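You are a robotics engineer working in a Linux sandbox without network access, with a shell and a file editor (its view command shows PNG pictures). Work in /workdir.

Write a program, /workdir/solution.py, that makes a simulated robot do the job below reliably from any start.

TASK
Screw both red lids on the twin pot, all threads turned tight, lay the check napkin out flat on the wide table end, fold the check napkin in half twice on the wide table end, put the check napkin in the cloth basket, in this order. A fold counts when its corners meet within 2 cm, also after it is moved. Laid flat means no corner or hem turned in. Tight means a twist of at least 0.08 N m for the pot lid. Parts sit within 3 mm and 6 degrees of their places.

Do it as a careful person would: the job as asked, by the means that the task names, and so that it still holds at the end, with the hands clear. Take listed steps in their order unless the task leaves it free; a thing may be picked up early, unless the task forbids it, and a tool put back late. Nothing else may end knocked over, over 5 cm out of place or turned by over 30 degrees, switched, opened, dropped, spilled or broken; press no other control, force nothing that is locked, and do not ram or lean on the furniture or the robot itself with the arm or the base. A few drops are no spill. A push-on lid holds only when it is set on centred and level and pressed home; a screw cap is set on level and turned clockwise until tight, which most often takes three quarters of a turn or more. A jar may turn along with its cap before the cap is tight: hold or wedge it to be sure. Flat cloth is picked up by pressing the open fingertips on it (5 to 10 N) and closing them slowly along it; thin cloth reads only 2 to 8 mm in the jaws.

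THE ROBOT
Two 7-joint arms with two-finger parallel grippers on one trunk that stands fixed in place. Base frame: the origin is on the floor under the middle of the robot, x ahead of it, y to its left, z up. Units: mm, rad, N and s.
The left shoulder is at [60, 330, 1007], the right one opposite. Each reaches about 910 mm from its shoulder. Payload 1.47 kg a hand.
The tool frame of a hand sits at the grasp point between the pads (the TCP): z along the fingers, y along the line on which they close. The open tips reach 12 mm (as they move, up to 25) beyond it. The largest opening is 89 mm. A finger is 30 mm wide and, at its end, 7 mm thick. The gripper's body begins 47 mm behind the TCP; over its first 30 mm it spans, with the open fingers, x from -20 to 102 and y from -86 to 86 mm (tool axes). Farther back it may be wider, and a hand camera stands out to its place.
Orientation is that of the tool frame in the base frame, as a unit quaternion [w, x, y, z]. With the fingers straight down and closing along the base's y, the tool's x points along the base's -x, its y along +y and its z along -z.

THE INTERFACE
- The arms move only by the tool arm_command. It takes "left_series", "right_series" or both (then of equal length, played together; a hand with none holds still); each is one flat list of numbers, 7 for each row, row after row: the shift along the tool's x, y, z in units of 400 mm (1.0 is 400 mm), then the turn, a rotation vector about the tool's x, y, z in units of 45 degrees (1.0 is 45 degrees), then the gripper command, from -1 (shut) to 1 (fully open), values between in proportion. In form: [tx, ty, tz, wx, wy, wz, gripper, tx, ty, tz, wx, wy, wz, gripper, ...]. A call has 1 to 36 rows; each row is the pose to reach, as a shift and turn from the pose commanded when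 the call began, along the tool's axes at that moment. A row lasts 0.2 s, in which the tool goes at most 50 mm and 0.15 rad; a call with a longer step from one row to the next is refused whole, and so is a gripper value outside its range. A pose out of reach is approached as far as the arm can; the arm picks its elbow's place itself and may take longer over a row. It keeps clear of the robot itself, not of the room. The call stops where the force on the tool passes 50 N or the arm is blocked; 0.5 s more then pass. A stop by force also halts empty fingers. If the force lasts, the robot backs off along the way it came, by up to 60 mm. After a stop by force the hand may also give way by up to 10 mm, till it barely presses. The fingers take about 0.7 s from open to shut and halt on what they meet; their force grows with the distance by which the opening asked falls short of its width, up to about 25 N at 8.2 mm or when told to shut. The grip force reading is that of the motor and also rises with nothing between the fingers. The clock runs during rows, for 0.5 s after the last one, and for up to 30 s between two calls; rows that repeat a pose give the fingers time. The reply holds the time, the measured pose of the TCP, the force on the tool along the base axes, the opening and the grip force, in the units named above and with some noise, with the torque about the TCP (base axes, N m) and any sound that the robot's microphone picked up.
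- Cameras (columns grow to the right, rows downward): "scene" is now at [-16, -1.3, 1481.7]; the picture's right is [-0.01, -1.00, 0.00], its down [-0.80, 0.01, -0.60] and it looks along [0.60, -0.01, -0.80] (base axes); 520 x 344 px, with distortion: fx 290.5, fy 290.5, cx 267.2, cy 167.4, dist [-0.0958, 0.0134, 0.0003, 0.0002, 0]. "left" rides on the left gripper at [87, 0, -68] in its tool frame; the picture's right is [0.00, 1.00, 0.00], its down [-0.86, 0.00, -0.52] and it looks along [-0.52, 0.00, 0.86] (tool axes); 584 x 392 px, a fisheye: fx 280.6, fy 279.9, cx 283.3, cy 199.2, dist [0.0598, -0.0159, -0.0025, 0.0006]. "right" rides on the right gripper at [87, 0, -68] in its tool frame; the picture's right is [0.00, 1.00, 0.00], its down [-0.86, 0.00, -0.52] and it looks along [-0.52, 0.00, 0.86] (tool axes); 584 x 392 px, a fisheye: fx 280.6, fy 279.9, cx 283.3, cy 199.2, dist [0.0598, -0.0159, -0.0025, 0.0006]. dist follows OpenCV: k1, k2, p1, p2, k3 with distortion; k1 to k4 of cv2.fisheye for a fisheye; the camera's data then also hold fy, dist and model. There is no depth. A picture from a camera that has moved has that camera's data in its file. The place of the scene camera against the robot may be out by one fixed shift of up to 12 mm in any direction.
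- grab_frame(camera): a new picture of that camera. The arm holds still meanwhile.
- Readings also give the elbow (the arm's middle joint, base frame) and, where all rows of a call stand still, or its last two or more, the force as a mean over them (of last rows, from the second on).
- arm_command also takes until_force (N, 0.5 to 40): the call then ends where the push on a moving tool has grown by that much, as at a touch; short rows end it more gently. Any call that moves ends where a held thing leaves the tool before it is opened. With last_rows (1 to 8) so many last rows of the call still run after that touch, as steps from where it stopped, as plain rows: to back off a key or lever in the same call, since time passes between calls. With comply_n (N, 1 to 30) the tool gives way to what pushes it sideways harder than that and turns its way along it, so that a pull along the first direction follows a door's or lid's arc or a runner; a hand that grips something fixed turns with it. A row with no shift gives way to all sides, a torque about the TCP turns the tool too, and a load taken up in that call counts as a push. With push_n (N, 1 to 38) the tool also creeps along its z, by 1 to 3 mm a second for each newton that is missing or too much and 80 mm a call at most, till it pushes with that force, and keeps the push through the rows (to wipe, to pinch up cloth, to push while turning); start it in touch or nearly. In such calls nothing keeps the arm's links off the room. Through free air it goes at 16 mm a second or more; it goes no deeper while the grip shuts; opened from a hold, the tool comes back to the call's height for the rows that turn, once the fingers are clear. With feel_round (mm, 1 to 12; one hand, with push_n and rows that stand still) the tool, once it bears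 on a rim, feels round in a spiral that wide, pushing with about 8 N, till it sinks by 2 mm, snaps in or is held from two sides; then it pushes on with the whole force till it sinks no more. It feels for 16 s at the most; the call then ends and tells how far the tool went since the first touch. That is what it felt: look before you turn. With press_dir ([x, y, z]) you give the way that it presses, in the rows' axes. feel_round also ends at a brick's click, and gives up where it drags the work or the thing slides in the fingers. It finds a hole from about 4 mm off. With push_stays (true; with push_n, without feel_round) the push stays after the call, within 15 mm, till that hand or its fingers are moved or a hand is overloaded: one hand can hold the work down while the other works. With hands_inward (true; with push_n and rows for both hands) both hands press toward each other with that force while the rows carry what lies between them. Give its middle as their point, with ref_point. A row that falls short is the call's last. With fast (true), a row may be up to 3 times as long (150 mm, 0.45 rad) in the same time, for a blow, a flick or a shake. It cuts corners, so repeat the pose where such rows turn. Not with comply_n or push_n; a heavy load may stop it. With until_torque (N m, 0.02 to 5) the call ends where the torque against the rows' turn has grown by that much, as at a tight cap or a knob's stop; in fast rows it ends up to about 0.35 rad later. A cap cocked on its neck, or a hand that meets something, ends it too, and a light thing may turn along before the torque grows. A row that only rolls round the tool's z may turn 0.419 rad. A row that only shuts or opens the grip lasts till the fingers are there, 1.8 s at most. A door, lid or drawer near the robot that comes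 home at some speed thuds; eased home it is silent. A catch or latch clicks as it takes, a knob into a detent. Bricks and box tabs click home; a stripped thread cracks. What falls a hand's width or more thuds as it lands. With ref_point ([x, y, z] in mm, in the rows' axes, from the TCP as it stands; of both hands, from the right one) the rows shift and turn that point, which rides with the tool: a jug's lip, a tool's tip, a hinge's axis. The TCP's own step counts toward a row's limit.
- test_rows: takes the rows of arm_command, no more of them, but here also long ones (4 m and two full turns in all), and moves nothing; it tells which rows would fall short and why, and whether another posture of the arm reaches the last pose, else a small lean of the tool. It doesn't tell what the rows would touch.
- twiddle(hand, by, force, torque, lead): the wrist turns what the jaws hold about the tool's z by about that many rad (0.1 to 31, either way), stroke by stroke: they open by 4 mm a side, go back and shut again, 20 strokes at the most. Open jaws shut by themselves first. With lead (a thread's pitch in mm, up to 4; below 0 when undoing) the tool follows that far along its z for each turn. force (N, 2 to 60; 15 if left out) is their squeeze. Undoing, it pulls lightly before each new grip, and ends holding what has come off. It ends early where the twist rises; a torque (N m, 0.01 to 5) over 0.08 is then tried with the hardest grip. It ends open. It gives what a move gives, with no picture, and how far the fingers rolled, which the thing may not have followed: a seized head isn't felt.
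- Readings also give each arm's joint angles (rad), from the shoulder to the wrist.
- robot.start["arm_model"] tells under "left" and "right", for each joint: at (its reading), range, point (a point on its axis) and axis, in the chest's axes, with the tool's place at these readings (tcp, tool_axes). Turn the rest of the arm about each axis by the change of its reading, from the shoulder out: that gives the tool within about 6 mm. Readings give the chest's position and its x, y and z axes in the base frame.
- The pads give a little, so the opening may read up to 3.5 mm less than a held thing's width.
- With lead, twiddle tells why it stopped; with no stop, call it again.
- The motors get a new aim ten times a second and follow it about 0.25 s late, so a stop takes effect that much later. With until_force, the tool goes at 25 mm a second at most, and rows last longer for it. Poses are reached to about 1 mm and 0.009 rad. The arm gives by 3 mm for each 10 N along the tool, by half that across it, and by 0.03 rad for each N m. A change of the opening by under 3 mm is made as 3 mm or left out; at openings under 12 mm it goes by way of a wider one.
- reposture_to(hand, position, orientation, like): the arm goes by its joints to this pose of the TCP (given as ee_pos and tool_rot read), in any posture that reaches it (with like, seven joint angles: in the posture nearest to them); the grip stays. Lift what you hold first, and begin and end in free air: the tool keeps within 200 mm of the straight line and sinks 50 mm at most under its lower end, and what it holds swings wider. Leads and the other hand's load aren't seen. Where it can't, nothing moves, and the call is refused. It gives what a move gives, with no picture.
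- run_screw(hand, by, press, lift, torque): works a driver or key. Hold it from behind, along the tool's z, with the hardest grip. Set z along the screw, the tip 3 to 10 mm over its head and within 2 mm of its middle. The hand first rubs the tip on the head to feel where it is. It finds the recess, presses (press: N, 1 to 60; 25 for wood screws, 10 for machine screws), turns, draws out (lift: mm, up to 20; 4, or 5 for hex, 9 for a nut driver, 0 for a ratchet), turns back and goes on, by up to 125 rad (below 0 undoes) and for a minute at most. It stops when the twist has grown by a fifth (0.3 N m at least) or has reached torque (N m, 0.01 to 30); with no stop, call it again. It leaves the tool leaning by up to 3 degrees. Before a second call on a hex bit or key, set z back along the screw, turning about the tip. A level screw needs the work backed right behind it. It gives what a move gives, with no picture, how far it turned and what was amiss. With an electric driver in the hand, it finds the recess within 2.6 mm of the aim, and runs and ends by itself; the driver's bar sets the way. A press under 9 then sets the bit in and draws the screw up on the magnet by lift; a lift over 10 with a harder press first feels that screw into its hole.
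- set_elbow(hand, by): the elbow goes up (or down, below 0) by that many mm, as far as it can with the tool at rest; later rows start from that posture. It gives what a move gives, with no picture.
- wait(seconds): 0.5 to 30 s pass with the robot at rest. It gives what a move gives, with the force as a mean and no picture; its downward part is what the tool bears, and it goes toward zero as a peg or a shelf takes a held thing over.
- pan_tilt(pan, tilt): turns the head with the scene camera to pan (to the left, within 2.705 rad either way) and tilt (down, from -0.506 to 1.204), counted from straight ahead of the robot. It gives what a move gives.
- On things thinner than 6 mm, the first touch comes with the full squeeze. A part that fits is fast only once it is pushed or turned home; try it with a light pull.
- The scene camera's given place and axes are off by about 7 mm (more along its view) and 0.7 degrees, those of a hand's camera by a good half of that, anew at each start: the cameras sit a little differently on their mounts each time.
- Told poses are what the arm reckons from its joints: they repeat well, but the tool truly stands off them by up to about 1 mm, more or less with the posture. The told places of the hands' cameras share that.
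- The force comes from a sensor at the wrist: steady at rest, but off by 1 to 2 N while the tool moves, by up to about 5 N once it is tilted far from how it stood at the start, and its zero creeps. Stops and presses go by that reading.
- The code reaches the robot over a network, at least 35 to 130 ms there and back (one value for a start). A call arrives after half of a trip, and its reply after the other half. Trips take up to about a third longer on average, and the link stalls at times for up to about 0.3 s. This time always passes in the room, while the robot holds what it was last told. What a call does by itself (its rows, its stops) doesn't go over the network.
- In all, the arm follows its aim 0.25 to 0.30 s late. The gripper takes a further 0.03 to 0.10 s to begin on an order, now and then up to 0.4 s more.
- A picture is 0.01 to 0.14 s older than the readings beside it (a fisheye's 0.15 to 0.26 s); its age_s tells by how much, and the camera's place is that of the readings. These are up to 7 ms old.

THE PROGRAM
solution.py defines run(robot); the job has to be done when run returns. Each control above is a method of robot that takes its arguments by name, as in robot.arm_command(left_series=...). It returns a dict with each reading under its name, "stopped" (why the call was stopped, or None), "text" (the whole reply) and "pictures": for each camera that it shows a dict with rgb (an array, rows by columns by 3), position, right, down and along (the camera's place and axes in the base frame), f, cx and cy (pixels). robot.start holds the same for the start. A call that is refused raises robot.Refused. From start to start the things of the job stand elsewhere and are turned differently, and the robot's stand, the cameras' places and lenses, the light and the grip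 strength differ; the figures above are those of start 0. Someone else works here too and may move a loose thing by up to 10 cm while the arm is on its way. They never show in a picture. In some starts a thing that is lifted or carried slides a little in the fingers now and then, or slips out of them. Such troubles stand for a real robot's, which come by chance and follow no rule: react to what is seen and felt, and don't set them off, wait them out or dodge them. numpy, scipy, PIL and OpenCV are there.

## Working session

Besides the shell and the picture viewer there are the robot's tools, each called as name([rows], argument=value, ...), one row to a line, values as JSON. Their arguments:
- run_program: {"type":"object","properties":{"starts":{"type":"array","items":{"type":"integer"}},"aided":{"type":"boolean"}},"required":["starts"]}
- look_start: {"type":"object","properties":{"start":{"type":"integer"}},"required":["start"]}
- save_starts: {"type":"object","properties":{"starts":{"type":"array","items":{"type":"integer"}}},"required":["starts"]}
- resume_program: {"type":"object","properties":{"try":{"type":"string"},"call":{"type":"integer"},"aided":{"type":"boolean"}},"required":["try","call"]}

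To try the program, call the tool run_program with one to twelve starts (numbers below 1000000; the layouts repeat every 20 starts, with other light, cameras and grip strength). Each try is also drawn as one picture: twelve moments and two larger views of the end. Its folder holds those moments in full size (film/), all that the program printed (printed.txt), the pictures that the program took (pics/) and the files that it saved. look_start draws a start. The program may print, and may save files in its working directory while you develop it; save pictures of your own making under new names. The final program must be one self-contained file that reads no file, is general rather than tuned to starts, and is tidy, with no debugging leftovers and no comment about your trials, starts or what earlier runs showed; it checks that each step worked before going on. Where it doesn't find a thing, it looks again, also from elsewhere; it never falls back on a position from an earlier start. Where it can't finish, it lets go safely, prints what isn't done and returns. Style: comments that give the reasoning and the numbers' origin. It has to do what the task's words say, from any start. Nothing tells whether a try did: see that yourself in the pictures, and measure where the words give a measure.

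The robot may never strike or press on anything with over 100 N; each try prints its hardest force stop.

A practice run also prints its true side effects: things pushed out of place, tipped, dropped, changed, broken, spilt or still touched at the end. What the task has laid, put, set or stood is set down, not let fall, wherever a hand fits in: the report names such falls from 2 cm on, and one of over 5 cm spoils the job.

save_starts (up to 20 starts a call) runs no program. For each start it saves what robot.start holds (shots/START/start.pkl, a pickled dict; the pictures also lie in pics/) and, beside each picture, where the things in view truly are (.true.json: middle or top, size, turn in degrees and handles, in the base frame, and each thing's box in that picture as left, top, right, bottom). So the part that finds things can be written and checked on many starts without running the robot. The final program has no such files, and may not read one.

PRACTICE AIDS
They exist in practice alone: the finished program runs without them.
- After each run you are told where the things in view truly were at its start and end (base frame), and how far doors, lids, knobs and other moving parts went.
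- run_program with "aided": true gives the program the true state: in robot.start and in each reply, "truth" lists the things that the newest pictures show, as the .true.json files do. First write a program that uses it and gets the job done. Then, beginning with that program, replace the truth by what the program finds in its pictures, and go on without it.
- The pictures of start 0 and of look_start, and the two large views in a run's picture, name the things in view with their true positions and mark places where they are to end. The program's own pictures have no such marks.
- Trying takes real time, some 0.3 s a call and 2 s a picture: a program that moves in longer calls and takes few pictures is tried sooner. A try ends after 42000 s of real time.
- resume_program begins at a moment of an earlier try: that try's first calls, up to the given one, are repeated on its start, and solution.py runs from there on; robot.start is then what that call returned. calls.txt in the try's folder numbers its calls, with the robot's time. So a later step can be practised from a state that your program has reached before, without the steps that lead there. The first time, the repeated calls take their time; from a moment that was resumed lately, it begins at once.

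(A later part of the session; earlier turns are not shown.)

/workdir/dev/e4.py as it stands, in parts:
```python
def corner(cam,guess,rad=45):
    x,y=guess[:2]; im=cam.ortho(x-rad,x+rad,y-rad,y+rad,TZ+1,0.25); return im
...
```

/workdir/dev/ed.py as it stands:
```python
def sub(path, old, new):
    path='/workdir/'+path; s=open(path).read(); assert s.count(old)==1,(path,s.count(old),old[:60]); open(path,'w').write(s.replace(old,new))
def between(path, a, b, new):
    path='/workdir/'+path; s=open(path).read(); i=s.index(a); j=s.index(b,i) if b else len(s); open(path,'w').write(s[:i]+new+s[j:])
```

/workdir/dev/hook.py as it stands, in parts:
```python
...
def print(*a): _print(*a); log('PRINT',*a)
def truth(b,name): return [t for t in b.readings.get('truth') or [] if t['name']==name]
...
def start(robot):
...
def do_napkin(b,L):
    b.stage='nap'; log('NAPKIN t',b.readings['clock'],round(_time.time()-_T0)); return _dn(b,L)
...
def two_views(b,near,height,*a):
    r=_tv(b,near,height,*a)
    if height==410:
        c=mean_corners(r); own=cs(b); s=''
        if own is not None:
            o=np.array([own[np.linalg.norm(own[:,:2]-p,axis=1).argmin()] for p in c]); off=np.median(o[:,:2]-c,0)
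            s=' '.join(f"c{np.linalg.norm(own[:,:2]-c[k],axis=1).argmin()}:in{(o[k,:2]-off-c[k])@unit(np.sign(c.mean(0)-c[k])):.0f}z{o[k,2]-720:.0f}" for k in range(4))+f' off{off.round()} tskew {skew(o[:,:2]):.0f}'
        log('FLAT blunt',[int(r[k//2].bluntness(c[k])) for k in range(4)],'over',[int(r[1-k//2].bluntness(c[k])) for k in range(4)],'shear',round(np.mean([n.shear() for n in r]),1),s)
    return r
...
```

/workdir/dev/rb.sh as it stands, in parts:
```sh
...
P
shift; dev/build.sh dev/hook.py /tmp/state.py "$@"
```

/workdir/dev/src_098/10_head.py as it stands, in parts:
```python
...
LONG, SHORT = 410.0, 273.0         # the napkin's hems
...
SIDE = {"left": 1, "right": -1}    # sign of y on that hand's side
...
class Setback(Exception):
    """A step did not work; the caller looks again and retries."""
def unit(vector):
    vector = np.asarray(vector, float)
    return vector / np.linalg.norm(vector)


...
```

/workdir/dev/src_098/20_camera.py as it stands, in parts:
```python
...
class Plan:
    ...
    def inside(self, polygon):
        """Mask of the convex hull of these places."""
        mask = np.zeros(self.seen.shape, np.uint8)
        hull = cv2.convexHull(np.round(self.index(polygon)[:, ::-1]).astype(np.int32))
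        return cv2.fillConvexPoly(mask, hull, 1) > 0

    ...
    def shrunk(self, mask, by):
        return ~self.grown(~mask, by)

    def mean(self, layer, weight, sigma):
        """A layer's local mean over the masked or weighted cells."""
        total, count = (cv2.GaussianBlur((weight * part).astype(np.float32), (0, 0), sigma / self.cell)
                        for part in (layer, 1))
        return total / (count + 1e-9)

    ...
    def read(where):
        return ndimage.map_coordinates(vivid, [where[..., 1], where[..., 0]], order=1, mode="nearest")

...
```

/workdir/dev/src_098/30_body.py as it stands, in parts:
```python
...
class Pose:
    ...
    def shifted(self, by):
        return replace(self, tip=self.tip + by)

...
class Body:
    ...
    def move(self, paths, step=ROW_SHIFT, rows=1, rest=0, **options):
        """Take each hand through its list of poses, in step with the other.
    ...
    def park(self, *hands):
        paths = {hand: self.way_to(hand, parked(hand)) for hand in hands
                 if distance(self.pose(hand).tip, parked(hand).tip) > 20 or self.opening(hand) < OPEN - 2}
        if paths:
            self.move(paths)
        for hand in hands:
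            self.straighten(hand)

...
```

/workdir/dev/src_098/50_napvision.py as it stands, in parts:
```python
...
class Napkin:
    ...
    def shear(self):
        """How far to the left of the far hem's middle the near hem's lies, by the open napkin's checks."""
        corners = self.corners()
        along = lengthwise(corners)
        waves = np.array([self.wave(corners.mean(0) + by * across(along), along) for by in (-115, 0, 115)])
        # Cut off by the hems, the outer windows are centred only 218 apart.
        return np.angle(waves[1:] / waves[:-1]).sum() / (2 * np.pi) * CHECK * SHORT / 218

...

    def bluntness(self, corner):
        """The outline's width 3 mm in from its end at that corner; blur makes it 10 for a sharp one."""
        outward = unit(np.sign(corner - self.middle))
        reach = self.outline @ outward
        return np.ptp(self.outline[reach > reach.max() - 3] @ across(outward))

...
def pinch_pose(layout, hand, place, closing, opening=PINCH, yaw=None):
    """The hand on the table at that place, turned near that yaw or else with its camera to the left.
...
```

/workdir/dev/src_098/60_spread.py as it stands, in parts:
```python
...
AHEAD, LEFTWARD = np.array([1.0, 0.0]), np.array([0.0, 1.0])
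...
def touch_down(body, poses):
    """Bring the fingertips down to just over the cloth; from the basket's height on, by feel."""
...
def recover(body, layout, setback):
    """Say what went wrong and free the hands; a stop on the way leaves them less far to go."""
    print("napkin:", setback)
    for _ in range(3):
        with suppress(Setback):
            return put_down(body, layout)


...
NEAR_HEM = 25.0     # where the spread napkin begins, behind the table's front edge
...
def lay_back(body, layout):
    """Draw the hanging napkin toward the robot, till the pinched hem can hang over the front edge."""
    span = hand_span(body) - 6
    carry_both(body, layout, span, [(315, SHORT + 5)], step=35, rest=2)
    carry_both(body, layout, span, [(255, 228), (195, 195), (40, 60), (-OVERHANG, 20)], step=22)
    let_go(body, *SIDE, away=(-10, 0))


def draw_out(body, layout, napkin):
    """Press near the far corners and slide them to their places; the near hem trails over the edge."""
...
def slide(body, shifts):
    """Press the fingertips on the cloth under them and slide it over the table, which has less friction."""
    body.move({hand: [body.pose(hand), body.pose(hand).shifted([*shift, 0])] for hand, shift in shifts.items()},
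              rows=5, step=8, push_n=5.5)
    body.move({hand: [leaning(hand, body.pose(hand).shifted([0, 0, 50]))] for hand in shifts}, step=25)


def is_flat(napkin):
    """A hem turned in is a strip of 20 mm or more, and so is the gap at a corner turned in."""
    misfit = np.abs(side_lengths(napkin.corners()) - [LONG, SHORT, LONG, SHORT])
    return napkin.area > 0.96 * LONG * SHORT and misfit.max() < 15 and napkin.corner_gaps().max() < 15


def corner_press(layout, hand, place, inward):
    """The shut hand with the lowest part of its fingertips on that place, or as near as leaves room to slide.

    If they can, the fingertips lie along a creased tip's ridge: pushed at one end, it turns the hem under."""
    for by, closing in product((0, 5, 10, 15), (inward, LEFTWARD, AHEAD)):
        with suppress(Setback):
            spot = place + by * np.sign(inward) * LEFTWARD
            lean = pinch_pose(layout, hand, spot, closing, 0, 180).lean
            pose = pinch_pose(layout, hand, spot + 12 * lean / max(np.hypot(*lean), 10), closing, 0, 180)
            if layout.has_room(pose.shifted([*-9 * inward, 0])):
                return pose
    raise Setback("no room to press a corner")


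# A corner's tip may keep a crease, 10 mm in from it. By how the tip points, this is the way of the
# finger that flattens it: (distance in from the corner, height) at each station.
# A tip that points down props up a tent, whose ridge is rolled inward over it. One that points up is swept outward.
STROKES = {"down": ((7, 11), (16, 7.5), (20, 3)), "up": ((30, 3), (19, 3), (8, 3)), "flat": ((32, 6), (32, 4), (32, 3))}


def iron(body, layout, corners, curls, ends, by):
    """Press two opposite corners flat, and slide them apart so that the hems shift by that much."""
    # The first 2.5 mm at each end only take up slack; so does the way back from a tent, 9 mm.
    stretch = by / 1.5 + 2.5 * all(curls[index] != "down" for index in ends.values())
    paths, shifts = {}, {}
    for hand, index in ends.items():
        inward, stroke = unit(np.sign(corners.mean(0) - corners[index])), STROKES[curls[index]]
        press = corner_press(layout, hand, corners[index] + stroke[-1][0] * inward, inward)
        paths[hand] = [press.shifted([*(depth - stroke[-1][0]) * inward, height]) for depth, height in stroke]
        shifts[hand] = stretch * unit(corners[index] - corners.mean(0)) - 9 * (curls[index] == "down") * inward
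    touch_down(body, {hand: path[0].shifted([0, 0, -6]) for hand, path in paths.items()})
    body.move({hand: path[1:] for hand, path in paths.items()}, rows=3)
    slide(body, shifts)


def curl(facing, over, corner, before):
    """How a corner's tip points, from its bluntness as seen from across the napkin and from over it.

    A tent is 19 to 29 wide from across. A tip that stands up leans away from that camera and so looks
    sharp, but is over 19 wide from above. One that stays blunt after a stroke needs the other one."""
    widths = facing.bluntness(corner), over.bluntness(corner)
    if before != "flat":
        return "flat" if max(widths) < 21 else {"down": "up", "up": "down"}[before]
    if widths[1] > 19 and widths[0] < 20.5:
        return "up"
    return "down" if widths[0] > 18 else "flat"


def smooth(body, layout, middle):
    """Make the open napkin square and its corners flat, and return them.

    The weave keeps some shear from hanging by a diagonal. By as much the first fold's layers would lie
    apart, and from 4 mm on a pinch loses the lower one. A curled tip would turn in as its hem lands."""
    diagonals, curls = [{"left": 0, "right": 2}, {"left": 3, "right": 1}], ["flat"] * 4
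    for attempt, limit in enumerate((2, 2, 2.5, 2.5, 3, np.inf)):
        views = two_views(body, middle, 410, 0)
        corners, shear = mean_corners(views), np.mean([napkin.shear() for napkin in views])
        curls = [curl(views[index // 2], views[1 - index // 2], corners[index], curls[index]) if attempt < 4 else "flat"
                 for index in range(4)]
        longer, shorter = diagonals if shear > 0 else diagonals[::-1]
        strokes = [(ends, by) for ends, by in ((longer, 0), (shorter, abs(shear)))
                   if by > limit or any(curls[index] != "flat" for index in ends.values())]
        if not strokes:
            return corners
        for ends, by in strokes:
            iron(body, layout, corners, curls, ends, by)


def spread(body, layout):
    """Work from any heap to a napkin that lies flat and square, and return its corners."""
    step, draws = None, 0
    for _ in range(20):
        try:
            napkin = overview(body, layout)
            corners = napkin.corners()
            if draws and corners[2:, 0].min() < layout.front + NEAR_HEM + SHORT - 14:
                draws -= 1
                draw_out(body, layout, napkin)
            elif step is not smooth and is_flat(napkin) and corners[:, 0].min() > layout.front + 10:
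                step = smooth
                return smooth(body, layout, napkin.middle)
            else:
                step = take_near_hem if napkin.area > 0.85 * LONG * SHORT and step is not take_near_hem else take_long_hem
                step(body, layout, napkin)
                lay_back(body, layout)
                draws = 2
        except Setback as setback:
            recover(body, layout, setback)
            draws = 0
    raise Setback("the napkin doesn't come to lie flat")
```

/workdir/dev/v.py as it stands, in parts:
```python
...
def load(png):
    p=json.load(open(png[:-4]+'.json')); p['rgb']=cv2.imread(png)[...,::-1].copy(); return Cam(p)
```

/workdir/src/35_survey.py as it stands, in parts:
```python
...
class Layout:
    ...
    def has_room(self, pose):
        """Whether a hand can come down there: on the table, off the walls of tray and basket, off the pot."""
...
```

View /tmp/c3.png

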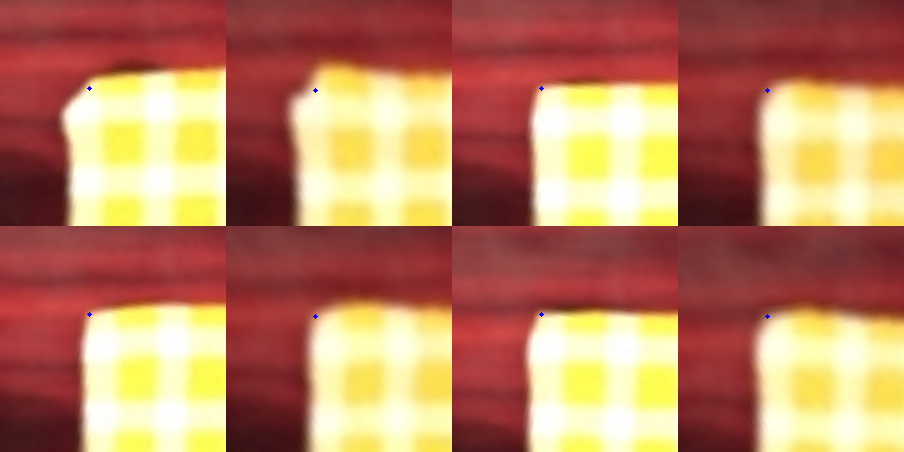

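```bash
cd /workdir && python3 - <<'E'
import numpy as np
np.set_printoptions(suppress=True,linewidth=200,precision=0)
R=np.load('/tmp/i3.npy'); print(R.shape)
# start,pic,k,c,in,z, bl_across,gap_across,lack_across, bl_over,gap_over,lack_over
m=(R[:,8]+R[:,11])/2; blunt=np.maximum(R[:,6],R[:,9])
sel=(blunt<21)
for lo,hi in ((-99,5),(5,10),(10,15),(15,99)):
    s=sel&(R[:,4]>=lo)&(R[:,4]<hi); print(lo,hi,s.sum(),np.percentile(m[s],[5,25,50,75,95,100]), np.percentile((R[s,7]+R[s,10])/2,[5,25,50,75,95,100]))
o=np.argsort(-m*sel)[:28]; print(np.column_stack([R[o],m[o]]))
print(R[sel&(R[:,4]>=13)])
E
```

```text
(792, 12)
-99 5 624 [  0.   0.   7.  28. 111. 274.] [-1.  0.  2.  4.  6.  9.]
5 10 72 [  2.  43. 117. 146. 242. 294.] [ 2.  5.  7.  8. 10. 11.]
10 15 7 [ 40.  70. 126. 177. 327. 379.] [ 5.  6.  8. 10. 11. 11.]
15 99 10 [212. 299. 318. 389. 432. 453.] [ 8.  9. 10. 10. 11. 12.]
[[140. 179.   2.   2.  16.   1.  13.   9. 412.  16.  12. 494. 453.]
 [146. 214.   2.   2.  16.   1.  16.  12. 335.  13.  12. 479. 407.]
 [154. 551.   3.   3.  16.  11.  17.   8. 311.  17.  11. 492. 402.]
 [154. 542.   3.   3.  14.  11.  17.   9. 302.  14.  12. 456. 379.]
 [154. 560.   3.   3.  16.  11.  16.   8. 284.  16.  11. 419. 352.]
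 [154. 569.   3.   3.  16.  11.  16.   7. 251.  17.  11. 413. 332.]
 [146. 223.   2.   2.  15.   1.  14.  10. 251.  14.  10. 359. 305.]
 [140. 189.   2.   2.  17.   1.  14.   7. 296.  16.   8. 307. 302.]
 [172.  65.   2.   2.  24.   1.  14.   7. 179.  14.  14. 417. 298.]
 [139. 256.   3.   1.   9.   3.  14.  10. 278.  17.  11. 310. 294.]
 [172.  74.   2.   2.  24.   1.  14.   7. 202.  16.  13. 383. 292.]
 [157. 275.   2.   0.   7.   1.  11.   8. 233.  13.   9. 331. 282.]
 [166. 265.   3.   0.   4.   1.  14.   7. 274.  14.   7. 275. 274.]
 [135. 182.   1.   2.   5.  16.  10.   7. 275.  10.   8. 273. 274.]
 [157. 284.   2.   0.   5.   1.  11.   7. 257.  14.   9. 243. 250.]
 [135. 173.   1.   2.   5.  16.  10.   7. 239.  11.   7. 233. 236.]
 [146.  53.   2.   2.   0.   1.  11.   9. 218.   8.   7. 231. 224.]
 [143. 155.   2.   2.   1.   1.  16.  10. 241.  13.   8. 201. 221.]
 [139.  62.   3.   3.   8.   4.  16.   9. 205.  17.  13. 232. 218.]
 [146.  62.   3.   3.  10.   6.  14.  11. 185.  14.  12. 229. 207.]
 [135. 164.   1.   2.   4.  16.  10.   6. 176.  13.   7. 221. 198.]
 [146. 223.   3.   3.   9.   2.  16.   9. 144.  14.  11. 250. 197.]
 [122. 213.   1.   2.   2.  14.  11.   8. 294.  13.   3.  92. 193.]
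 [122. 223.   1.   2.   2.  14.  11.   7. 259.  10.   3. 123. 191.]
 [122. 232.   1.   2.   1.  14.  13.   6. 239.  11.   4. 118. 178.]
 [135.  66.   2.   2.  -1.   1.  10.   6. 201.  10.   4. 149. 175.]
 [161. 248.   3.   3.   6.  17.  12.   6. 131.  11.  10. 216. 174.]
 [142.  79.   3.   3.   8.   3.  14.   9. 146.  14.  11. 195. 170.]]
[[140. 179.   2.   2.  16.   1.  13.   9. 412.  16.  12. 494.]
 [140. 189.   2.   2.  17.   1.  14.   7. 296.  16.   8. 307.]
 [146. 214.   2.   2.  16.   1.  16.  12. 335.  13.  12. 479.]
 [146. 223.   2.   2.  15.   1.  14.  10. 251.  14.  10. 359.]
 [154. 542.   3.   3.  14.  11.  17.   9. 302.  14.  12. 456.]
 [154. 551.   3.   3.  16.  11.  17.   8. 311.  17.  11. 492.]
 [154. 560.   3.   3.  16.  11.  16.   8. 284.  16.  11. 419.]
 [154. 569.   3.   3.  16.  11.  16.   7. 251.  17.  11. 413.]
 [172.  65.   1.   1.  15.  21.  13.   5.  42.  16.  12. 251.]
 [172.  65.   2.   2.  24.   1.  14.   7. 179.  14.  14. 417.]
 [172.  74.   2.   2.  24.   1.  14.   7. 202.  16.  13. 383.]]
```

```bash
cd /workdir && python3 - <<'E'
exec(open('/workdir/dev/ed.py').read())
between('src/60_spread.py',"def corner_press(","def curl(",'''def corner_press(layout, hand, place, inward):
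    """The shut hand with the lowest part of its fingertips on that place, or as near as leaves room to slide.

    If they can, the fingertips lie along a creased tip's ridge, and so press both of its ends."""
    for by, closing in product((0, 5, 10, 15), (unit(inward), LEFTWARD, AHEAD)):
        with suppress(Setback):
            spot = place + by * inward * LEFTWARD
            lean = pinch_pose(layout, hand, spot, closing, 0, 180).lean
            pose = pinch_pose(layout, hand, spot + 12 * lean / max(np.hypot(*lean), 10), closing, 0, 180)
            if layout.has_room(pose.shifted([*-6 * inward, 0])):
                return pose
    raise Setback("no room to press a corner")


# A corner's tip may keep a crease, 10 mm in from it. By how the tip points, this is the way of the
# finger that flattens it: (distance from the long hem, from the short hem, height) at each station.
# A tip that points down props up a tent. Its ridge is rolled inward over the tip, from right over the
# hem, since a hem that the finger leaves behind turns under. A tip that points up is swept outward.
STROKES = {"down": ((-1, 7, 11), (10, 7, 7.5), (15, 7, 3)),
           "up": ((21, 21, 3), (13, 13, 3), (6, 6, 3)),
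           "flat": ((23, 23, 6), (23, 23, 4), (23, 23, 3))}


def iron(body, layout, corners, curls, ends, by):
    """Press two opposite corners flat, and slide them apart so that the hems shift by that much."""
    # The first 2.5 mm at each end only take up slack; so does the way back from a tent, 12 mm.
    stretch = by / 1.5 + 2.5 * all(curls[index] != "down" for index in ends.values())
    paths, shifts = {}, {}
    for hand, index in ends.items():
        inward = np.sign(corners.mean(0) - corners[index])
        stroke = np.multiply(STROKES[curls[index]], [*inward, 1])
        press = corner_press(layout, hand, corners[index] + stroke[-1, :2], inward)
        paths[hand] = [press.shifted(station - [*stroke[-1, :2], 0]) for station in stroke]
        shifts[hand] = stretch * unit(corners[index] - corners.mean(0)) - 12 * (curls[index] == "down") * inward * AHEAD
    touch_down(body, {hand: path[0].shifted([0, 0, -6]) for hand, path in paths.items()})
    body.move({hand: path[1:] for hand, path in paths.items()}, rows=3)
    slide(body, shifts)


''')
sub('src/60_spread.py','''        longer, shorter = diagonals if shear > 0 else diagonals[::-1]
''','''        # A round or curled tip lacks up to 200 square mm, a corner that is turned in 290 or more.
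        lacks = np.mean([napkin.corner_lacks() for napkin in views], 0)
        if any(lack > 240 and way == "flat" for lack, way in zip(lacks, curls)):
            raise Setback("a corner is turned in")
        longer, shorter = diagonals if shear > 0 else diagonals[::-1]
''')
s=open('src/60_spread.py').read()
s=s[:s.index('def spread(')]+'''def spread(body, layout):
    """Work from any heap to a napkin that lies flat and square, and return its corners."""
    take, draws, untried = None, 0, True
    for _ in range(24):
        try:
            napkin = overview(body, layout)
            corners = napkin.corners()
            if draws and corners[2:, 0].min() < layout.front + NEAR_HEM + SHORT - 14:
                draws -= 1
                draw_out(body, layout, napkin)
            elif untried and is_flat(napkin) and corners[:, 0].min() > layout.front + 10:
                untried = False
                return smooth(body, layout, napkin.middle)
            else:
                # A napkin that is nearly open is only laid again; if that didn't do, it is hung out anew.
                take = take_near_hem if napkin.area > 0.85 * LONG * SHORT and take is not take_near_hem else take_long_hem
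                take(body, layout, napkin)
                lay_back(body, layout)
                draws, untried = 2, True
        except Setback as setback:
            recover(body, layout, setback)
            draws = 0
    raise Setback("the napkin doesn't come to lie flat")
'''
open('src/60_spread.py','w').write(s)
sub('src/50_napvision.py','''    def bluntness(self''','''    def corner_lacks(self):
        """How much area between its straight sides the cloth leaves bare near each corner."""
        plan, corners = self.plan, self.corners()
        bare = plan.xy[plan.shrunk(plan.inside(corners), 1.5) & plan.seen & ~self.mask]
        return (np.linalg.norm(bare - corners[:, None], axis=2) < 45).sum(1) * plan.cell ** 2

    def bluntness(self''')
sub('dev/hook.py',"""'shear',round(np.mean([n.shear() for n in r]),1),s)""","""'lack',np.mean([n.corner_lacks() for n in r],0).astype(int).tolist(),'shear',round(np.mean([n.shear() for n in r]),1),s,truth(b,'check napkin')[0]['lies_open'] if own is not None else '')""")
E
cat > dev/q22.py <<'E'
class TimeUp(BaseException): pass
CAP=760
_ov2=overview
def overview(b,L):
    if b.readings['clock']>CAP: raise TimeUp
    return _ov2(b,L)
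def run(robot):
    b,L=start(robot)
    try: do_napkin(b,L); print('done')
    except TimeUp: print('TIME UP')
    except Setback as e: print('not done:',e)
    b.park(*SIDE)
    print('real',round(_time.time()-_T0))
E
dev/build.sh dev/hook.py dev/q22.py && python3 dev/undef.py
```

```text
UNDEFINED start STATES
unused globals ['_L', '_pic', 'run']
```

run_program(starts=[184,185,186,187,188,189,190,191,192,193,194,195], aided=true)

```text
start 184: the program ran to its end; ended at 766 s after 298 calls; force stops 0; side effects: none; picture: runs/108_start184/film.png
truly, at the start (base frame, mm): twin pot middle [580.0, -205.0, 759.0], turned -86.0 degrees; pot lid middle [472.0, -168.0, 731.0], turned -86.0 degrees; pot lid middle [479.0, -258.0, 731.0], turned -86.0 degrees; check napkin middle [581.0, 120.0, 739.0], its own corners [[518.0, 174.0, 724.0], [560.0, 40.0, 731.0], [533.0, 9.0, 738.0], [625.0, 194.0, 721.0]], 30% lying open; wide table end top [565.0, 100.0, 720.0], turned 90.0 degrees; cloth basket top [519.0, 438.0, 724.0], turned -85.0 degrees; pot tray middle [525.0, -209.0, 726.0], turned -86.0 degrees; cloth basket middle [519.0, 438.0, 737.0], turned -85.0 degrees
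truly, at the end (base frame, mm): twin pot middle [580.0, -216.0, 759.0], turned -86.0 degrees; pot lid middle [473.0, -178.0, 731.0], turned -86.0 degrees; pot lid middle [479.0, -268.0, 731.0], turned -86.0 degrees; check napkin middle [537.0, 110.0, 721.0], its own corners [[400.0, 318.0, 721.0], [397.0, -87.0, 725.0], [671.0, -101.0, 721.0], [673.0, 312.0, 721.0]], 100% lying open; wide table end top [565.0, 100.0, 720.0], turned 90.0 degrees; cloth basket top [515.0, 473.0, 724.0], turned -86.0 degrees; dish cloth middle [481.0, -501.0, 723.0], its own corners [[544.0, -557.0, 721.0], [545.0, -550.0, 723.0], [542.0, -550.0, 724.0], [539.0, -555.0, 725.0]], 27% lying open; cloth basket middle [515.0, 473.0, 737.0], turned -86.0 degrees; pot tray middle [526.0, -220.0, 726.0], turned -86.0 degrees; food container middle [660.0, -490.0, 746.0], turned 94.0 degrees
napkin: the far hand holds the upper layer only
napkin: the far hand holds the upper layer only
napkin: a corner is turned in
TIME UP
real 3564

start 185: the program ran to its end; ended at 354 s after 140 calls; force stops 0; side effects: none; picture: runs/108_start185/film.png
truly, at the start (base frame, mm): twin pot middle [594.0, -239.0, 759.0], turned -90.0 degrees; pot lid middle [489.0, -194.0, 731.0], turned -90.0 degrees; pot lid middle [489.0, -284.0, 731.0], turned -90.0 degrees; check napkin middle [581.0, 70.0, 739.0], its own corners [[518.0, 124.0, 724.0], [560.0, -10.0, 731.0], [533.0, -41.0, 738.0], [625.0, 144.0, 721.0]], 30% lying open; wide table end top [565.0, 50.0, 720.0], turned 90.0 degrees; cloth basket top [500.0, 425.0, 724.0], turned -94.0 degrees; cloth basket middle [500.0, 425.0, 737.0], turned -94.0 degrees; pot tray middle [539.0, -239.0, 726.0], turned -90.0 degrees
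truly, at the end (base frame, mm): twin pot middle [594.0, -239.0, 759.0], turned -90.0 degrees; pot lid middle [489.0, -194.0, 731.0], turned -90.0 degrees; pot lid middle [489.0, -284.0, 731.0], turned -90.0 degrees; check napkin middle [500.0, 445.0, 726.0], its own corners [[562.0, 342.0, 729.0], [561.0, 344.0, 730.0], [560.0, 343.0, 731.0], [560.0, 343.0, 727.0]], 26% lying open; wide table end top [565.0, 50.0, 720.0], turned 90.0 degrees; cloth basket top [502.0, 448.0, 724.0], turned -92.0 degrees; cloth basket middle [502.0, 448.0, 737.0], turned -92.0 degrees; dish cloth middle [481.0, -551.0, 723.0], its own corners [[544.0, -607.0, 721.0], [545.0, -600.0, 723.0], [542.0, -600.0, 724.0], [539.0, -605.0, 725.0]], 27% lying open; pot tray middle [539.0, -239.0, 726.0], turned -90.0 degrees; food container middle [660.0, -540.0, 746.0], turned 94.0 degrees
done
real 1593

start 186: the program ran to its end; ended at 666 s after 260 calls; force stops 0; side effects: none; picture: runs/108_start186/film.png
truly, at the start (base frame, mm): twin pot middle [631.0, -406.0, 759.0], turned -96.0 degrees; pot lid middle [531.0, -349.0, 731.0], turned -96.0 degrees; pot lid middle [521.0, -439.0, 731.0], turned -96.0 degrees; check napkin middle [631.0, -80.0, 739.0], its own corners [[568.0, -26.0, 724.0], [610.0, -160.0, 731.0], [583.0, -190.0, 738.0], [675.0, -6.0, 721.0]], 30% lying open; wide table end top [615.0, -100.0, 720.0], turned 90.0 degrees; cloth basket top [566.0, 297.0, 724.0], turned -86.0 degrees; cloth basket middle [566.0, 297.0, 737.0], turned -86.0 degrees; dish cloth middle [531.0, -701.0, 723.0], its own corners [[594.0, -757.0, 721.0], [595.0, -750.0, 723.0], [592.0, -750.0, 724.0], [589.0, -755.0, 725.0]], 27% lying open
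truly, at the end (base frame, mm): twin pot middle [631.0, -406.0, 759.0], turned -96.0 degrees; pot lid middle [531.0, -349.0, 731.0], turned -95.0 degrees; pot lid middle [521.0, -439.0, 731.0], turned -96.0 degrees; check napkin middle [564.0, 294.0, 726.0], its own corners [[635.0, 200.0, 729.0], [627.0, 196.0, 728.0], [630.0, 198.0, 729.0], [637.0, 199.0, 729.0]], 26% lying open; wide table end top [615.0, -100.0, 720.0], turned 90.0 degrees; cloth basket top [566.0, 297.0, 724.0], turned -86.0 degrees; pot tray middle [576.0, -400.0, 726.0], turned -96.0 degrees; cloth basket middle [566.0, 297.0, 737.0], turned -86.0 degrees; dish cloth middle [531.0, -701.0, 723.0], its own corners [[594.0, -757.0, 721.0], [595.0, -750.0, 723.0], [592.0, -750.0, 724.0], [589.0, -755.0, 725.0]], 27% lying open
napkin: the far hand holds the upper layer only
done
real 3460

start 187: the program ran to its end; ended at 580 s after 230 calls; force stops 0; side effects: none; picture: runs/108_start187/film.png
truly, at the start (base frame, mm): twin pot middle [690.0, -310.0, 759.0], turned -90.0 degrees; pot lid middle [585.0, -265.0, 731.0], turned -90.0 degrees; pot lid middle [585.0, -355.0, 731.0], turned -90.0 degrees; check napkin middle [681.0, 21.0, 739.0], its own corners [[618.0, 74.0, 724.0], [660.0, -60.0, 731.0], [633.0, -90.0, 738.0], [725.0, 94.0, 721.0]], 30% lying open; wide table end top [665.0, 0.0, 720.0], turned 90.0 degrees; cloth basket top [643.0, 409.0, 724.0], turned -89.0 degrees; dish cloth middle [581.0, -601.0, 723.0], its own corners [[644.0, -657.0, 721.0], [645.0, -650.0, 723.0], [642.0, -650.0, 724.0], [639.0, -655.0, 725.0]], 27% lying open; cloth basket middle [643.0, 409.0, 737.0], turned -89.0 degrees
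truly, at the end (base frame, mm): twin pot middle [690.0, -310.0, 759.0], turned -90.0 degrees; pot lid middle [585.0, -265.0, 731.0], turned -90.0 degrees; pot lid middle [585.0, -355.0, 731.0], turned -90.0 degrees; check napkin middle [636.0, 412.0, 726.0], its own corners [[698.0, 311.0, 727.0], [699.0, 313.0, 728.0], [699.0, 311.0, 729.0], [698.0, 312.0, 726.0]], 26% lying open; wide table end top [665.0, 0.0, 720.0], turned 90.0 degrees; cloth basket top [643.0, 409.0, 724.0], turned -89.0 degrees; dish cloth middle [581.0, -601.0, 723.0], its own corners [[644.0, -657.0, 721.0], [645.0, -650.0, 723.0], [642.0, -650.0, 724.0], [639.0, -655.0, 725.0]], 27% lying open; cloth basket middle [643.0, 409.0, 737.0], turned -89.0 degrees; pot tray middle [635.0, -310.0, 726.0], turned -90.0 degrees
napkin: a corner is turned in
napkin: a corner is turned in
done
real 3016

start 188: the program ran to its end; ended at 330 s after 125 calls; force stops 0; side effects: none; picture: runs/108_start188/film.png
truly, at the start (base frame, mm): twin pot middle [583.0, -296.0, 759.0], turned -85.0 degrees; pot lid middle [474.0, -259.0, 731.0], turned -85.0 degrees; pot lid middle [481.0, -349.0, 731.0], turned -85.0 degrees; check napkin middle [581.0, 20.0, 739.0], its own corners [[518.0, 74.0, 724.0], [560.0, -60.0, 731.0], [533.0, -91.0, 738.0], [625.0, 94.0, 721.0]], 30% lying open; wide table end top [565.0, 0.0, 720.0], turned 90.0 degrees; cloth basket top [515.0, 438.0, 724.0], turned -93.0 degrees; cloth basket middle [515.0, 438.0, 737.0], turned -93.0 degrees; pot tray middle [528.0, -300.0, 726.0], turned -85.0 degrees
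truly, at the end (base frame, mm): twin pot middle [583.0, -296.0, 759.0], turned -85.0 degrees; pot lid middle [474.0, -259.0, 731.0], turned -85.0 degrees; pot lid middle [481.0, -349.0, 731.0], turned -85.0 degrees; check napkin middle [512.0, 436.0, 726.0], its own corners [[574.0, 333.0, 729.0], [569.0, 334.0, 729.0], [569.0, 333.0, 732.0], [572.0, 333.0, 728.0]], 26% lying open; wide table end top [565.0, 0.0, 720.0], turned 90.0 degrees; cloth basket top [515.0, 438.0, 724.0], turned -93.0 degrees; cloth basket middle [515.0, 438.0, 737.0], turned -93.0 degrees; dish cloth middle [481.0, -601.0, 723.0], its own corners [[544.0, -657.0, 721.0], [545.0, -650.0, 723.0], [542.0, -650.0, 724.0], [539.0, -655.0, 725.0]], 27% lying open; pot tray middle [528.0, -300.0, 726.0], turned -85.0 degrees; food container middle [660.0, -590.0, 746.0], turned 94.0 degrees; pastry brush middle [695.0, 540.0, 726.0], turned -94.0 degrees
done
real 1657

start 189: the program ran to its end; ended at 373 s after 144 calls; force stops 0; side effects: none; picture: runs/108_start189/film.png
truly, at the start (base frame, mm): twin pot middle [683.0, -279.0, 759.0], turned -107.0 degrees; pot lid middle [595.0, -206.0, 731.0], turned -107.0 degrees; pot lid middle [569.0, -292.0, 731.0], turned -107.0 degrees; check napkin middle [681.0, 71.0, 739.0], its own corners [[618.0, 124.0, 724.0], [660.0, -10.0, 731.0], [633.0, -40.0, 738.0], [725.0, 144.0, 721.0]], 30% lying open; wide table end top [665.0, 50.0, 720.0], turned 90.0 degrees; cloth basket top [616.0, 481.0, 724.0], turned -97.0 degrees; pot tray middle [630.0, -263.0, 726.0], turned -107.0 degrees; dish cloth middle [581.0, -551.0, 723.0], its own corners [[644.0, -607.0, 721.0], [645.0, -600.0, 723.0], [642.0, -600.0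, 724.0], [639.0, -605.0, 725.0]], 27% lying open; food container middle [760.0, -540.0, 746.0], turned 94.0 degrees
truly, at the end (base frame, mm): twin pot middle [683.0, -279.0, 759.0], turned -107.0 degrees; pot lid middle [595.0, -206.0, 731.0], turned -107.0 degrees; pot lid middle [569.0, -292.0, 731.0], turned -107.0 degrees; check napkin middle [613.0, 480.0, 727.0], its own corners [[667.0, 373.0, 729.0], [665.0, 374.0, 730.0], [665.0, 373.0, 733.0], [668.0, 374.0, 728.0]], 26% lying open; wide table end top [665.0, 50.0, 720.0], turned 90.0 degrees; cloth basket top [616.0, 481.0, 724.0], turned -97.0 degrees; dish cloth middle [581.0, -551.0, 723.0], its own corners [[644.0, -607.0, 721.0], [645.0, -600.0, 723.0], [642.0, -600.0, 724.0], [639.0, -605.0, 725.0]], 27% lying open; cloth basket middle [616.0, 481.0, 737.0], turned -97.0 degrees; pot tray middle [630.0, -263.0, 726.0], turned -107.0 degrees
done
real 1650

start 190: the program ran to its end; ended at 413 s after 164 calls; force stops 0; side effects: none; picture: runs/108_start190/film.png
truly, at the start (base frame, mm): twin pot middle [587.0, -313.0, 759.0], turned -79.0 degrees; pot lid middle [475.0, -290.0, 731.0], turned -79.0 degrees; pot lid middle [493.0, -378.0, 731.0], turned -79.0 degrees; check napkin middle [581.0, 20.0, 739.0], its own corners [[518.0, 74.0, 724.0], [560.0, -60.0, 731.0], [533.0, -91.0, 738.0], [625.0, 94.0, 721.0]], 30% lying open; wide table end top [565.0, 0.0, 720.0], turned 90.0 degrees; cloth basket top [530.0, 392.0, 724.0], turned -89.0 degrees; pot tray middle [533.0, -324.0, 726.0], turned -79.0 degrees; cloth basket middle [530.0, 392.0, 737.0], turned -89.0 degrees
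truly, at the end (base frame, mm): twin pot middle [587.0, -313.0, 759.0], turned -79.0 degrees; pot lid middle [475.0, -290.0, 731.0], turned -79.0 degrees; pot lid middle [493.0, -378.0, 731.0], turned -79.0 degrees; check napkin middle [523.0, 392.0, 726.0], its own corners [[585.0, 291.0, 734.0], [589.0, 293.0, 725.0], [590.0, 291.0, 726.0], [586.0, 293.0, 734.0]], 26% lying open; wide table end top [565.0, 0.0, 720.0], turned 90.0 degrees; cloth basket top [530.0, 392.0, 724.0], turned -89.0 degrees; cloth basket middle [530.0, 392.0, 737.0], turned -89.0 degrees; dish cloth middle [481.0, -601.0, 723.0], its own corners [[544.0, -657.0, 721.0], [545.0, -650.0, 723.0], [542.0, -650.0, 724.0], [539.0, -655.0, 725.0]], 27% lying open; pot tray middle [533.0, -324.0, 726.0], turned -79.0 degrees; food container middle [660.0, -590.0, 746.0], turned 94.0 degrees; pastry brush middle [695.0, 540.0, 726.0], turned -94.0 degrees
napkin: the napkin is not in the fingers
done
real 2343

start 191: the program ran to its end; ended at 427 s after 168 calls; force stops 0; side effects: none; picture: runs/108_start191/film.png
truly, at the start (base frame, mm): twin pot middle [638.0, -282.0, 759.0], turned -86.0 degrees; pot lid middle [531.0, -244.0, 731.0], turned -86.0 degrees; pot lid middle [536.0, -334.0, 731.0], turned -86.0 degrees; check napkin middle [631.0, 20.0, 739.0], its own corners [[568.0, 74.0, 724.0], [610.0, -60.0, 731.0], [583.0, -90.0, 738.0], [675.0, 94.0, 721.0]], 30% lying open; wide table end top [615.0, 0.0, 720.0], turned 90.0 degrees; cloth basket top [590.0, 350.0, 724.0], turned -92.0 degrees; dish cloth middle [531.0, -601.0, 723.0], its own corners [[594.0, -657.0, 721.0], [595.0, -650.0, 723.0], [592.0, -650.0, 724.0], [589.0, -655.0, 725.0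]], 27% lying open; food container middle [710.0, -590.0, 746.0], turned 94.0 degrees; cloth basket middle [590.0, 350.0, 737.0], turned -92.0 degrees
truly, at the end (base frame, mm): twin pot middle [639.0, -300.0, 759.0], turned -86.0 degrees; pot lid middle [531.0, -262.0, 731.0], turned -86.0 degrees; pot lid middle [538.0, -352.0, 731.0], turned -86.0 degrees; check napkin middle [590.0, 385.0, 726.0], its own corners [[659.0, 287.0, 725.0], [653.0, 286.0, 730.0], [656.0, 287.0, 730.0], [657.0, 286.0, 730.0]], 27% lying open; wide table end top [615.0, 0.0, 720.0], turned 90.0 degrees; cloth basket top [593.0, 386.0, 724.0], turned -90.0 degrees; cloth basket middle [593.0, 386.0, 737.0], turned -90.0 degrees; dish cloth middle [531.0, -601.0, 723.0], its own corners [[594.0, -657.0, 721.0], [595.0, -650.0, 723.0], [592.0, -650.0, 724.0], [589.0, -655.0, 725.0]], 27% lying open; pot tray middle [584.0, -304.0, 726.0], turned -86.0 degrees
done
real 2465

start 192: the program ran to its end; ended at 358 s after 137 calls; force stops 0; side effects: none; picture: runs/108_start192/film.png
truly, at the start (base frame, mm): twin pot middle [591.0, -294.0, 759.0], turned -93.0 degrees; pot lid middle [488.0, -244.0, 731.0], turned -93.0 degrees; pot lid middle [484.0, -334.0, 731.0], turned -93.0 degrees; check napkin middle [581.0, 20.0, 739.0], its own corners [[518.0, 74.0, 724.0], [560.0, -60.0, 731.0], [533.0, -91.0, 738.0], [625.0, 94.0, 721.0]], 30% lying open; wide table end top [565.0, 0.0, 720.0], turned 90.0 degrees; cloth basket top [531.0, 356.0, 724.0], turned -83.0 degrees; cloth basket middle [531.0, 356.0, 737.0], turned -83.0 degrees; pot tray middle [536.0, -291.0, 726.0], turned -93.0 degrees
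truly, at the end (base frame, mm): twin pot middle [591.0, -294.0, 759.0], turned -93.0 degrees; pot lid middle [488.0, -244.0, 731.0], turned -93.0 degrees; pot lid middle [484.0, -334.0, 731.0], turned -93.0 degrees; check napkin middle [522.0, 393.0, 726.0], its own corners [[594.0, 298.0, 729.0], [593.0, 297.0, 729.0], [592.0, 295.0, 732.0], [595.0, 300.0, 728.0]], 26% lying open; wide table end top [565.0, 0.0, 720.0], turned 90.0 degrees; cloth basket top [526.0, 394.0, 724.0], turned -85.0 degrees; cloth basket middle [526.0, 394.0, 737.0], turned -85.0 degrees; dish cloth middle [481.0, -601.0, 723.0], its own corners [[544.0, -657.0, 721.0], [545.0, -650.0, 723.0], [542.0, -650.0, 724.0], [539.0, -655.0, 725.0]], 27% lying open; pot tray middle [536.0, -291.0, 726.0], turned -93.0 degrees; food container middle [660.0, -590.0, 746.0], turned 94.0 degrees; pastry brush middle [695.0, 540.0, 726.0], turned -94.0 degrees
done
real 1863

start 193: the program ran to its end; ended at 338 s after 133 calls; force stops 0; side effects: none; picture: runs/108_start193/film.png
truly, at the start (base frame, mm): twin pot middle [536.0, -323.0, 759.0], turned -87.0 degrees; pot lid middle [429.0, -284.0, 731.0], turned -87.0 degrees; pot lid middle [434.0, -374.0, 731.0], turned -87.0 degrees; check napkin middle [531.0, 20.0, 739.0], its own corners [[468.0, 74.0, 724.0], [510.0, -60.0, 731.0], [483.0, -91.0, 738.0], [575.0, 94.0, 721.0]], 30% lying open; wide table end top [515.0, 0.0, 720.0], turned 90.0 degrees; cloth basket top [476.0, 331.0, 724.0], turned -88.0 degrees; cloth basket middle [476.0, 331.0, 737.0], turned -88.0 degrees; pot tray middle [481.0, -326.0, 726.0], turned -87.0 degrees; pastry brush middle [645.0, 540.0, 726.0], turned -94.0 degrees
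truly, at the end (base frame, mm): twin pot middle [536.0, -323.0, 759.0], turned -87.0 degrees; pot lid middle [429.0, -284.0, 731.0], turned -87.0 degrees; pot lid middle [434.0, -374.0, 731.0], turned -87.0 degrees; check napkin middle [471.0, 360.0, 726.0], its own corners [[533.0, 262.0, 726.0], [536.0, 259.0, 726.0], [535.0, 259.0, 735.0], [536.0, 262.0, 725.0]], 25% lying open; wide table end top [515.0, 0.0, 720.0], turned 90.0 degrees; cloth basket top [474.0, 361.0, 724.0], turned -89.0 degrees; cloth basket middle [474.0, 361.0, 737.0], turned -89.0 degrees; pot tray middle [481.0, -326.0, 726.0], turned -87.0 degrees; dish cloth middle [431.0, -601.0, 723.0], its own corners [[494.0, -657.0, 721.0], [495.0, -650.0, 723.0], [492.0, -650.0, 724.0], [489.0, -655.0, 725.0]], 27% lying open; food container middle [610.0, -590.0, 746.0], turned 94.0 degrees; pastry brush middle [645.0, 540.0, 726.0], turned -94.0 degrees
done
real 1871

start 194: the program ran to its end; ended at 359 s after 146 calls; force stops 0; side effects: none; picture: runs/108_start194/film.png
truly, at the start (base frame, mm): twin pot middle [640.0, -284.0, 759.0], turned -87.0 degrees; pot lid middle [533.0, -244.0, 731.0], turned -87.0 degrees; pot lid middle [538.0, -334.0, 731.0], turned -87.0 degrees; check napkin middle [631.0, 20.0, 739.0], its own corners [[568.0, 74.0, 724.0], [610.0, -60.0, 731.0], [583.0, -90.0, 738.0], [675.0, 94.0, 721.0]], 30% lying open; wide table end top [615.0, 0.0, 720.0], turned 90.0 degrees; cloth basket top [589.0, 376.0, 724.0], turned -87.0 degrees; dish cloth middle [531.0, -601.0, 723.0], its own corners [[594.0, -657.0, 721.0], [595.0, -650.0, 723.0], [592.0, -650.0, 724.0], [589.0, -655.0, 725.0]], 27% lying open; food container middle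 [710.0, -590.0, 746.0], turned 94.0 degrees
truly, at the end (base frame, mm): twin pot middle [640.0, -284.0, 759.0], turned -87.0 degrees; pot lid middle [533.0, -244.0, 731.0], turned -87.0 degrees; pot lid middle [538.0, -334.0, 731.0], turned -87.0 degrees; check napkin middle [583.0, 400.0, 726.0], its own corners [[651.0, 301.0, 728.0], [648.0, 303.0, 729.0], [649.0, 302.0, 730.0], [652.0, 303.0, 728.0]], 27% lying open; wide table end top [615.0, 0.0, 720.0], turned 90.0 degrees; cloth basket top [586.0, 403.0, 724.0], turned -89.0 degrees; cloth basket middle [586.0, 403.0, 737.0], turned -89.0 degrees; dish cloth middle [531.0, -601.0, 723.0], its own corners [[594.0, -657.0, 721.0], [595.0, -650.0, 723.0], [592.0, -650.0, 724.0], [589.0, -655.0, 725.0]], 27% lying open; pot tray middle [585.0, -287.0, 726.0], turned -87.0 degrees
done
real 1770

start 195: the program ran to its end; ended at 408 s after 157 calls; force stops 0; side effects: none; picture: runs/108_start195/film.png
truly, at the start (base frame, mm): twin pot middle [638.0, -285.0, 759.0], turned -85.0 degrees; pot lid middle [529.0, -250.0, 731.0], turned -85.0 degrees; pot lid middle [538.0, -340.0, 731.0], turned -85.0 degrees; check napkin middle [631.0, 20.0, 739.0], its own corners [[568.0, 74.0, 724.0], [610.0, -60.0, 731.0], [583.0, -90.0, 738.0], [675.0, 94.0, 721.0]], 30% lying open; wide table end top [615.0, 0.0, 720.0], turned 90.0 degrees; cloth basket top [571.0, 359.0, 724.0], turned -87.0 degrees; cloth basket middle [571.0, 359.0, 737.0], turned -87.0 degrees; pot tray middle [583.0, -290.0, 726.0], turned -85.0 degrees
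truly, at the end (base frame, mm): twin pot middle [638.0, -285.0, 759.0], turned -85.0 degrees; pot lid middle [529.0, -250.0, 731.0], turned -85.0 degrees; pot lid middle [538.0, -340.0, 731.0], turned -85.0 degrees; check napkin middle [561.0, 398.0, 726.0], its own corners [[624.0, 297.0, 731.0], [622.0, 299.0, 731.0], [622.0, 299.0, 732.0], [622.0, 298.0, 729.0]], 26% lying open; wide table end top [615.0, 0.0, 720.0], turned 90.0 degrees; cloth basket top [567.0, 398.0, 724.0], turned -89.0 degrees; cloth basket middle [567.0, 398.0, 737.0], turned -89.0 degrees; dish cloth middle [531.0, -601.0, 723.0], its own corners [[594.0, -657.0, 721.0], [595.0, -650.0, 723.0], [592.0, -650.0, 724.0], [589.0, -655.0, 725.0]], 27% lying open; pot tray middle [583.0, -290.0, 726.0], turned -85.0 degrees
done
real 2468
```

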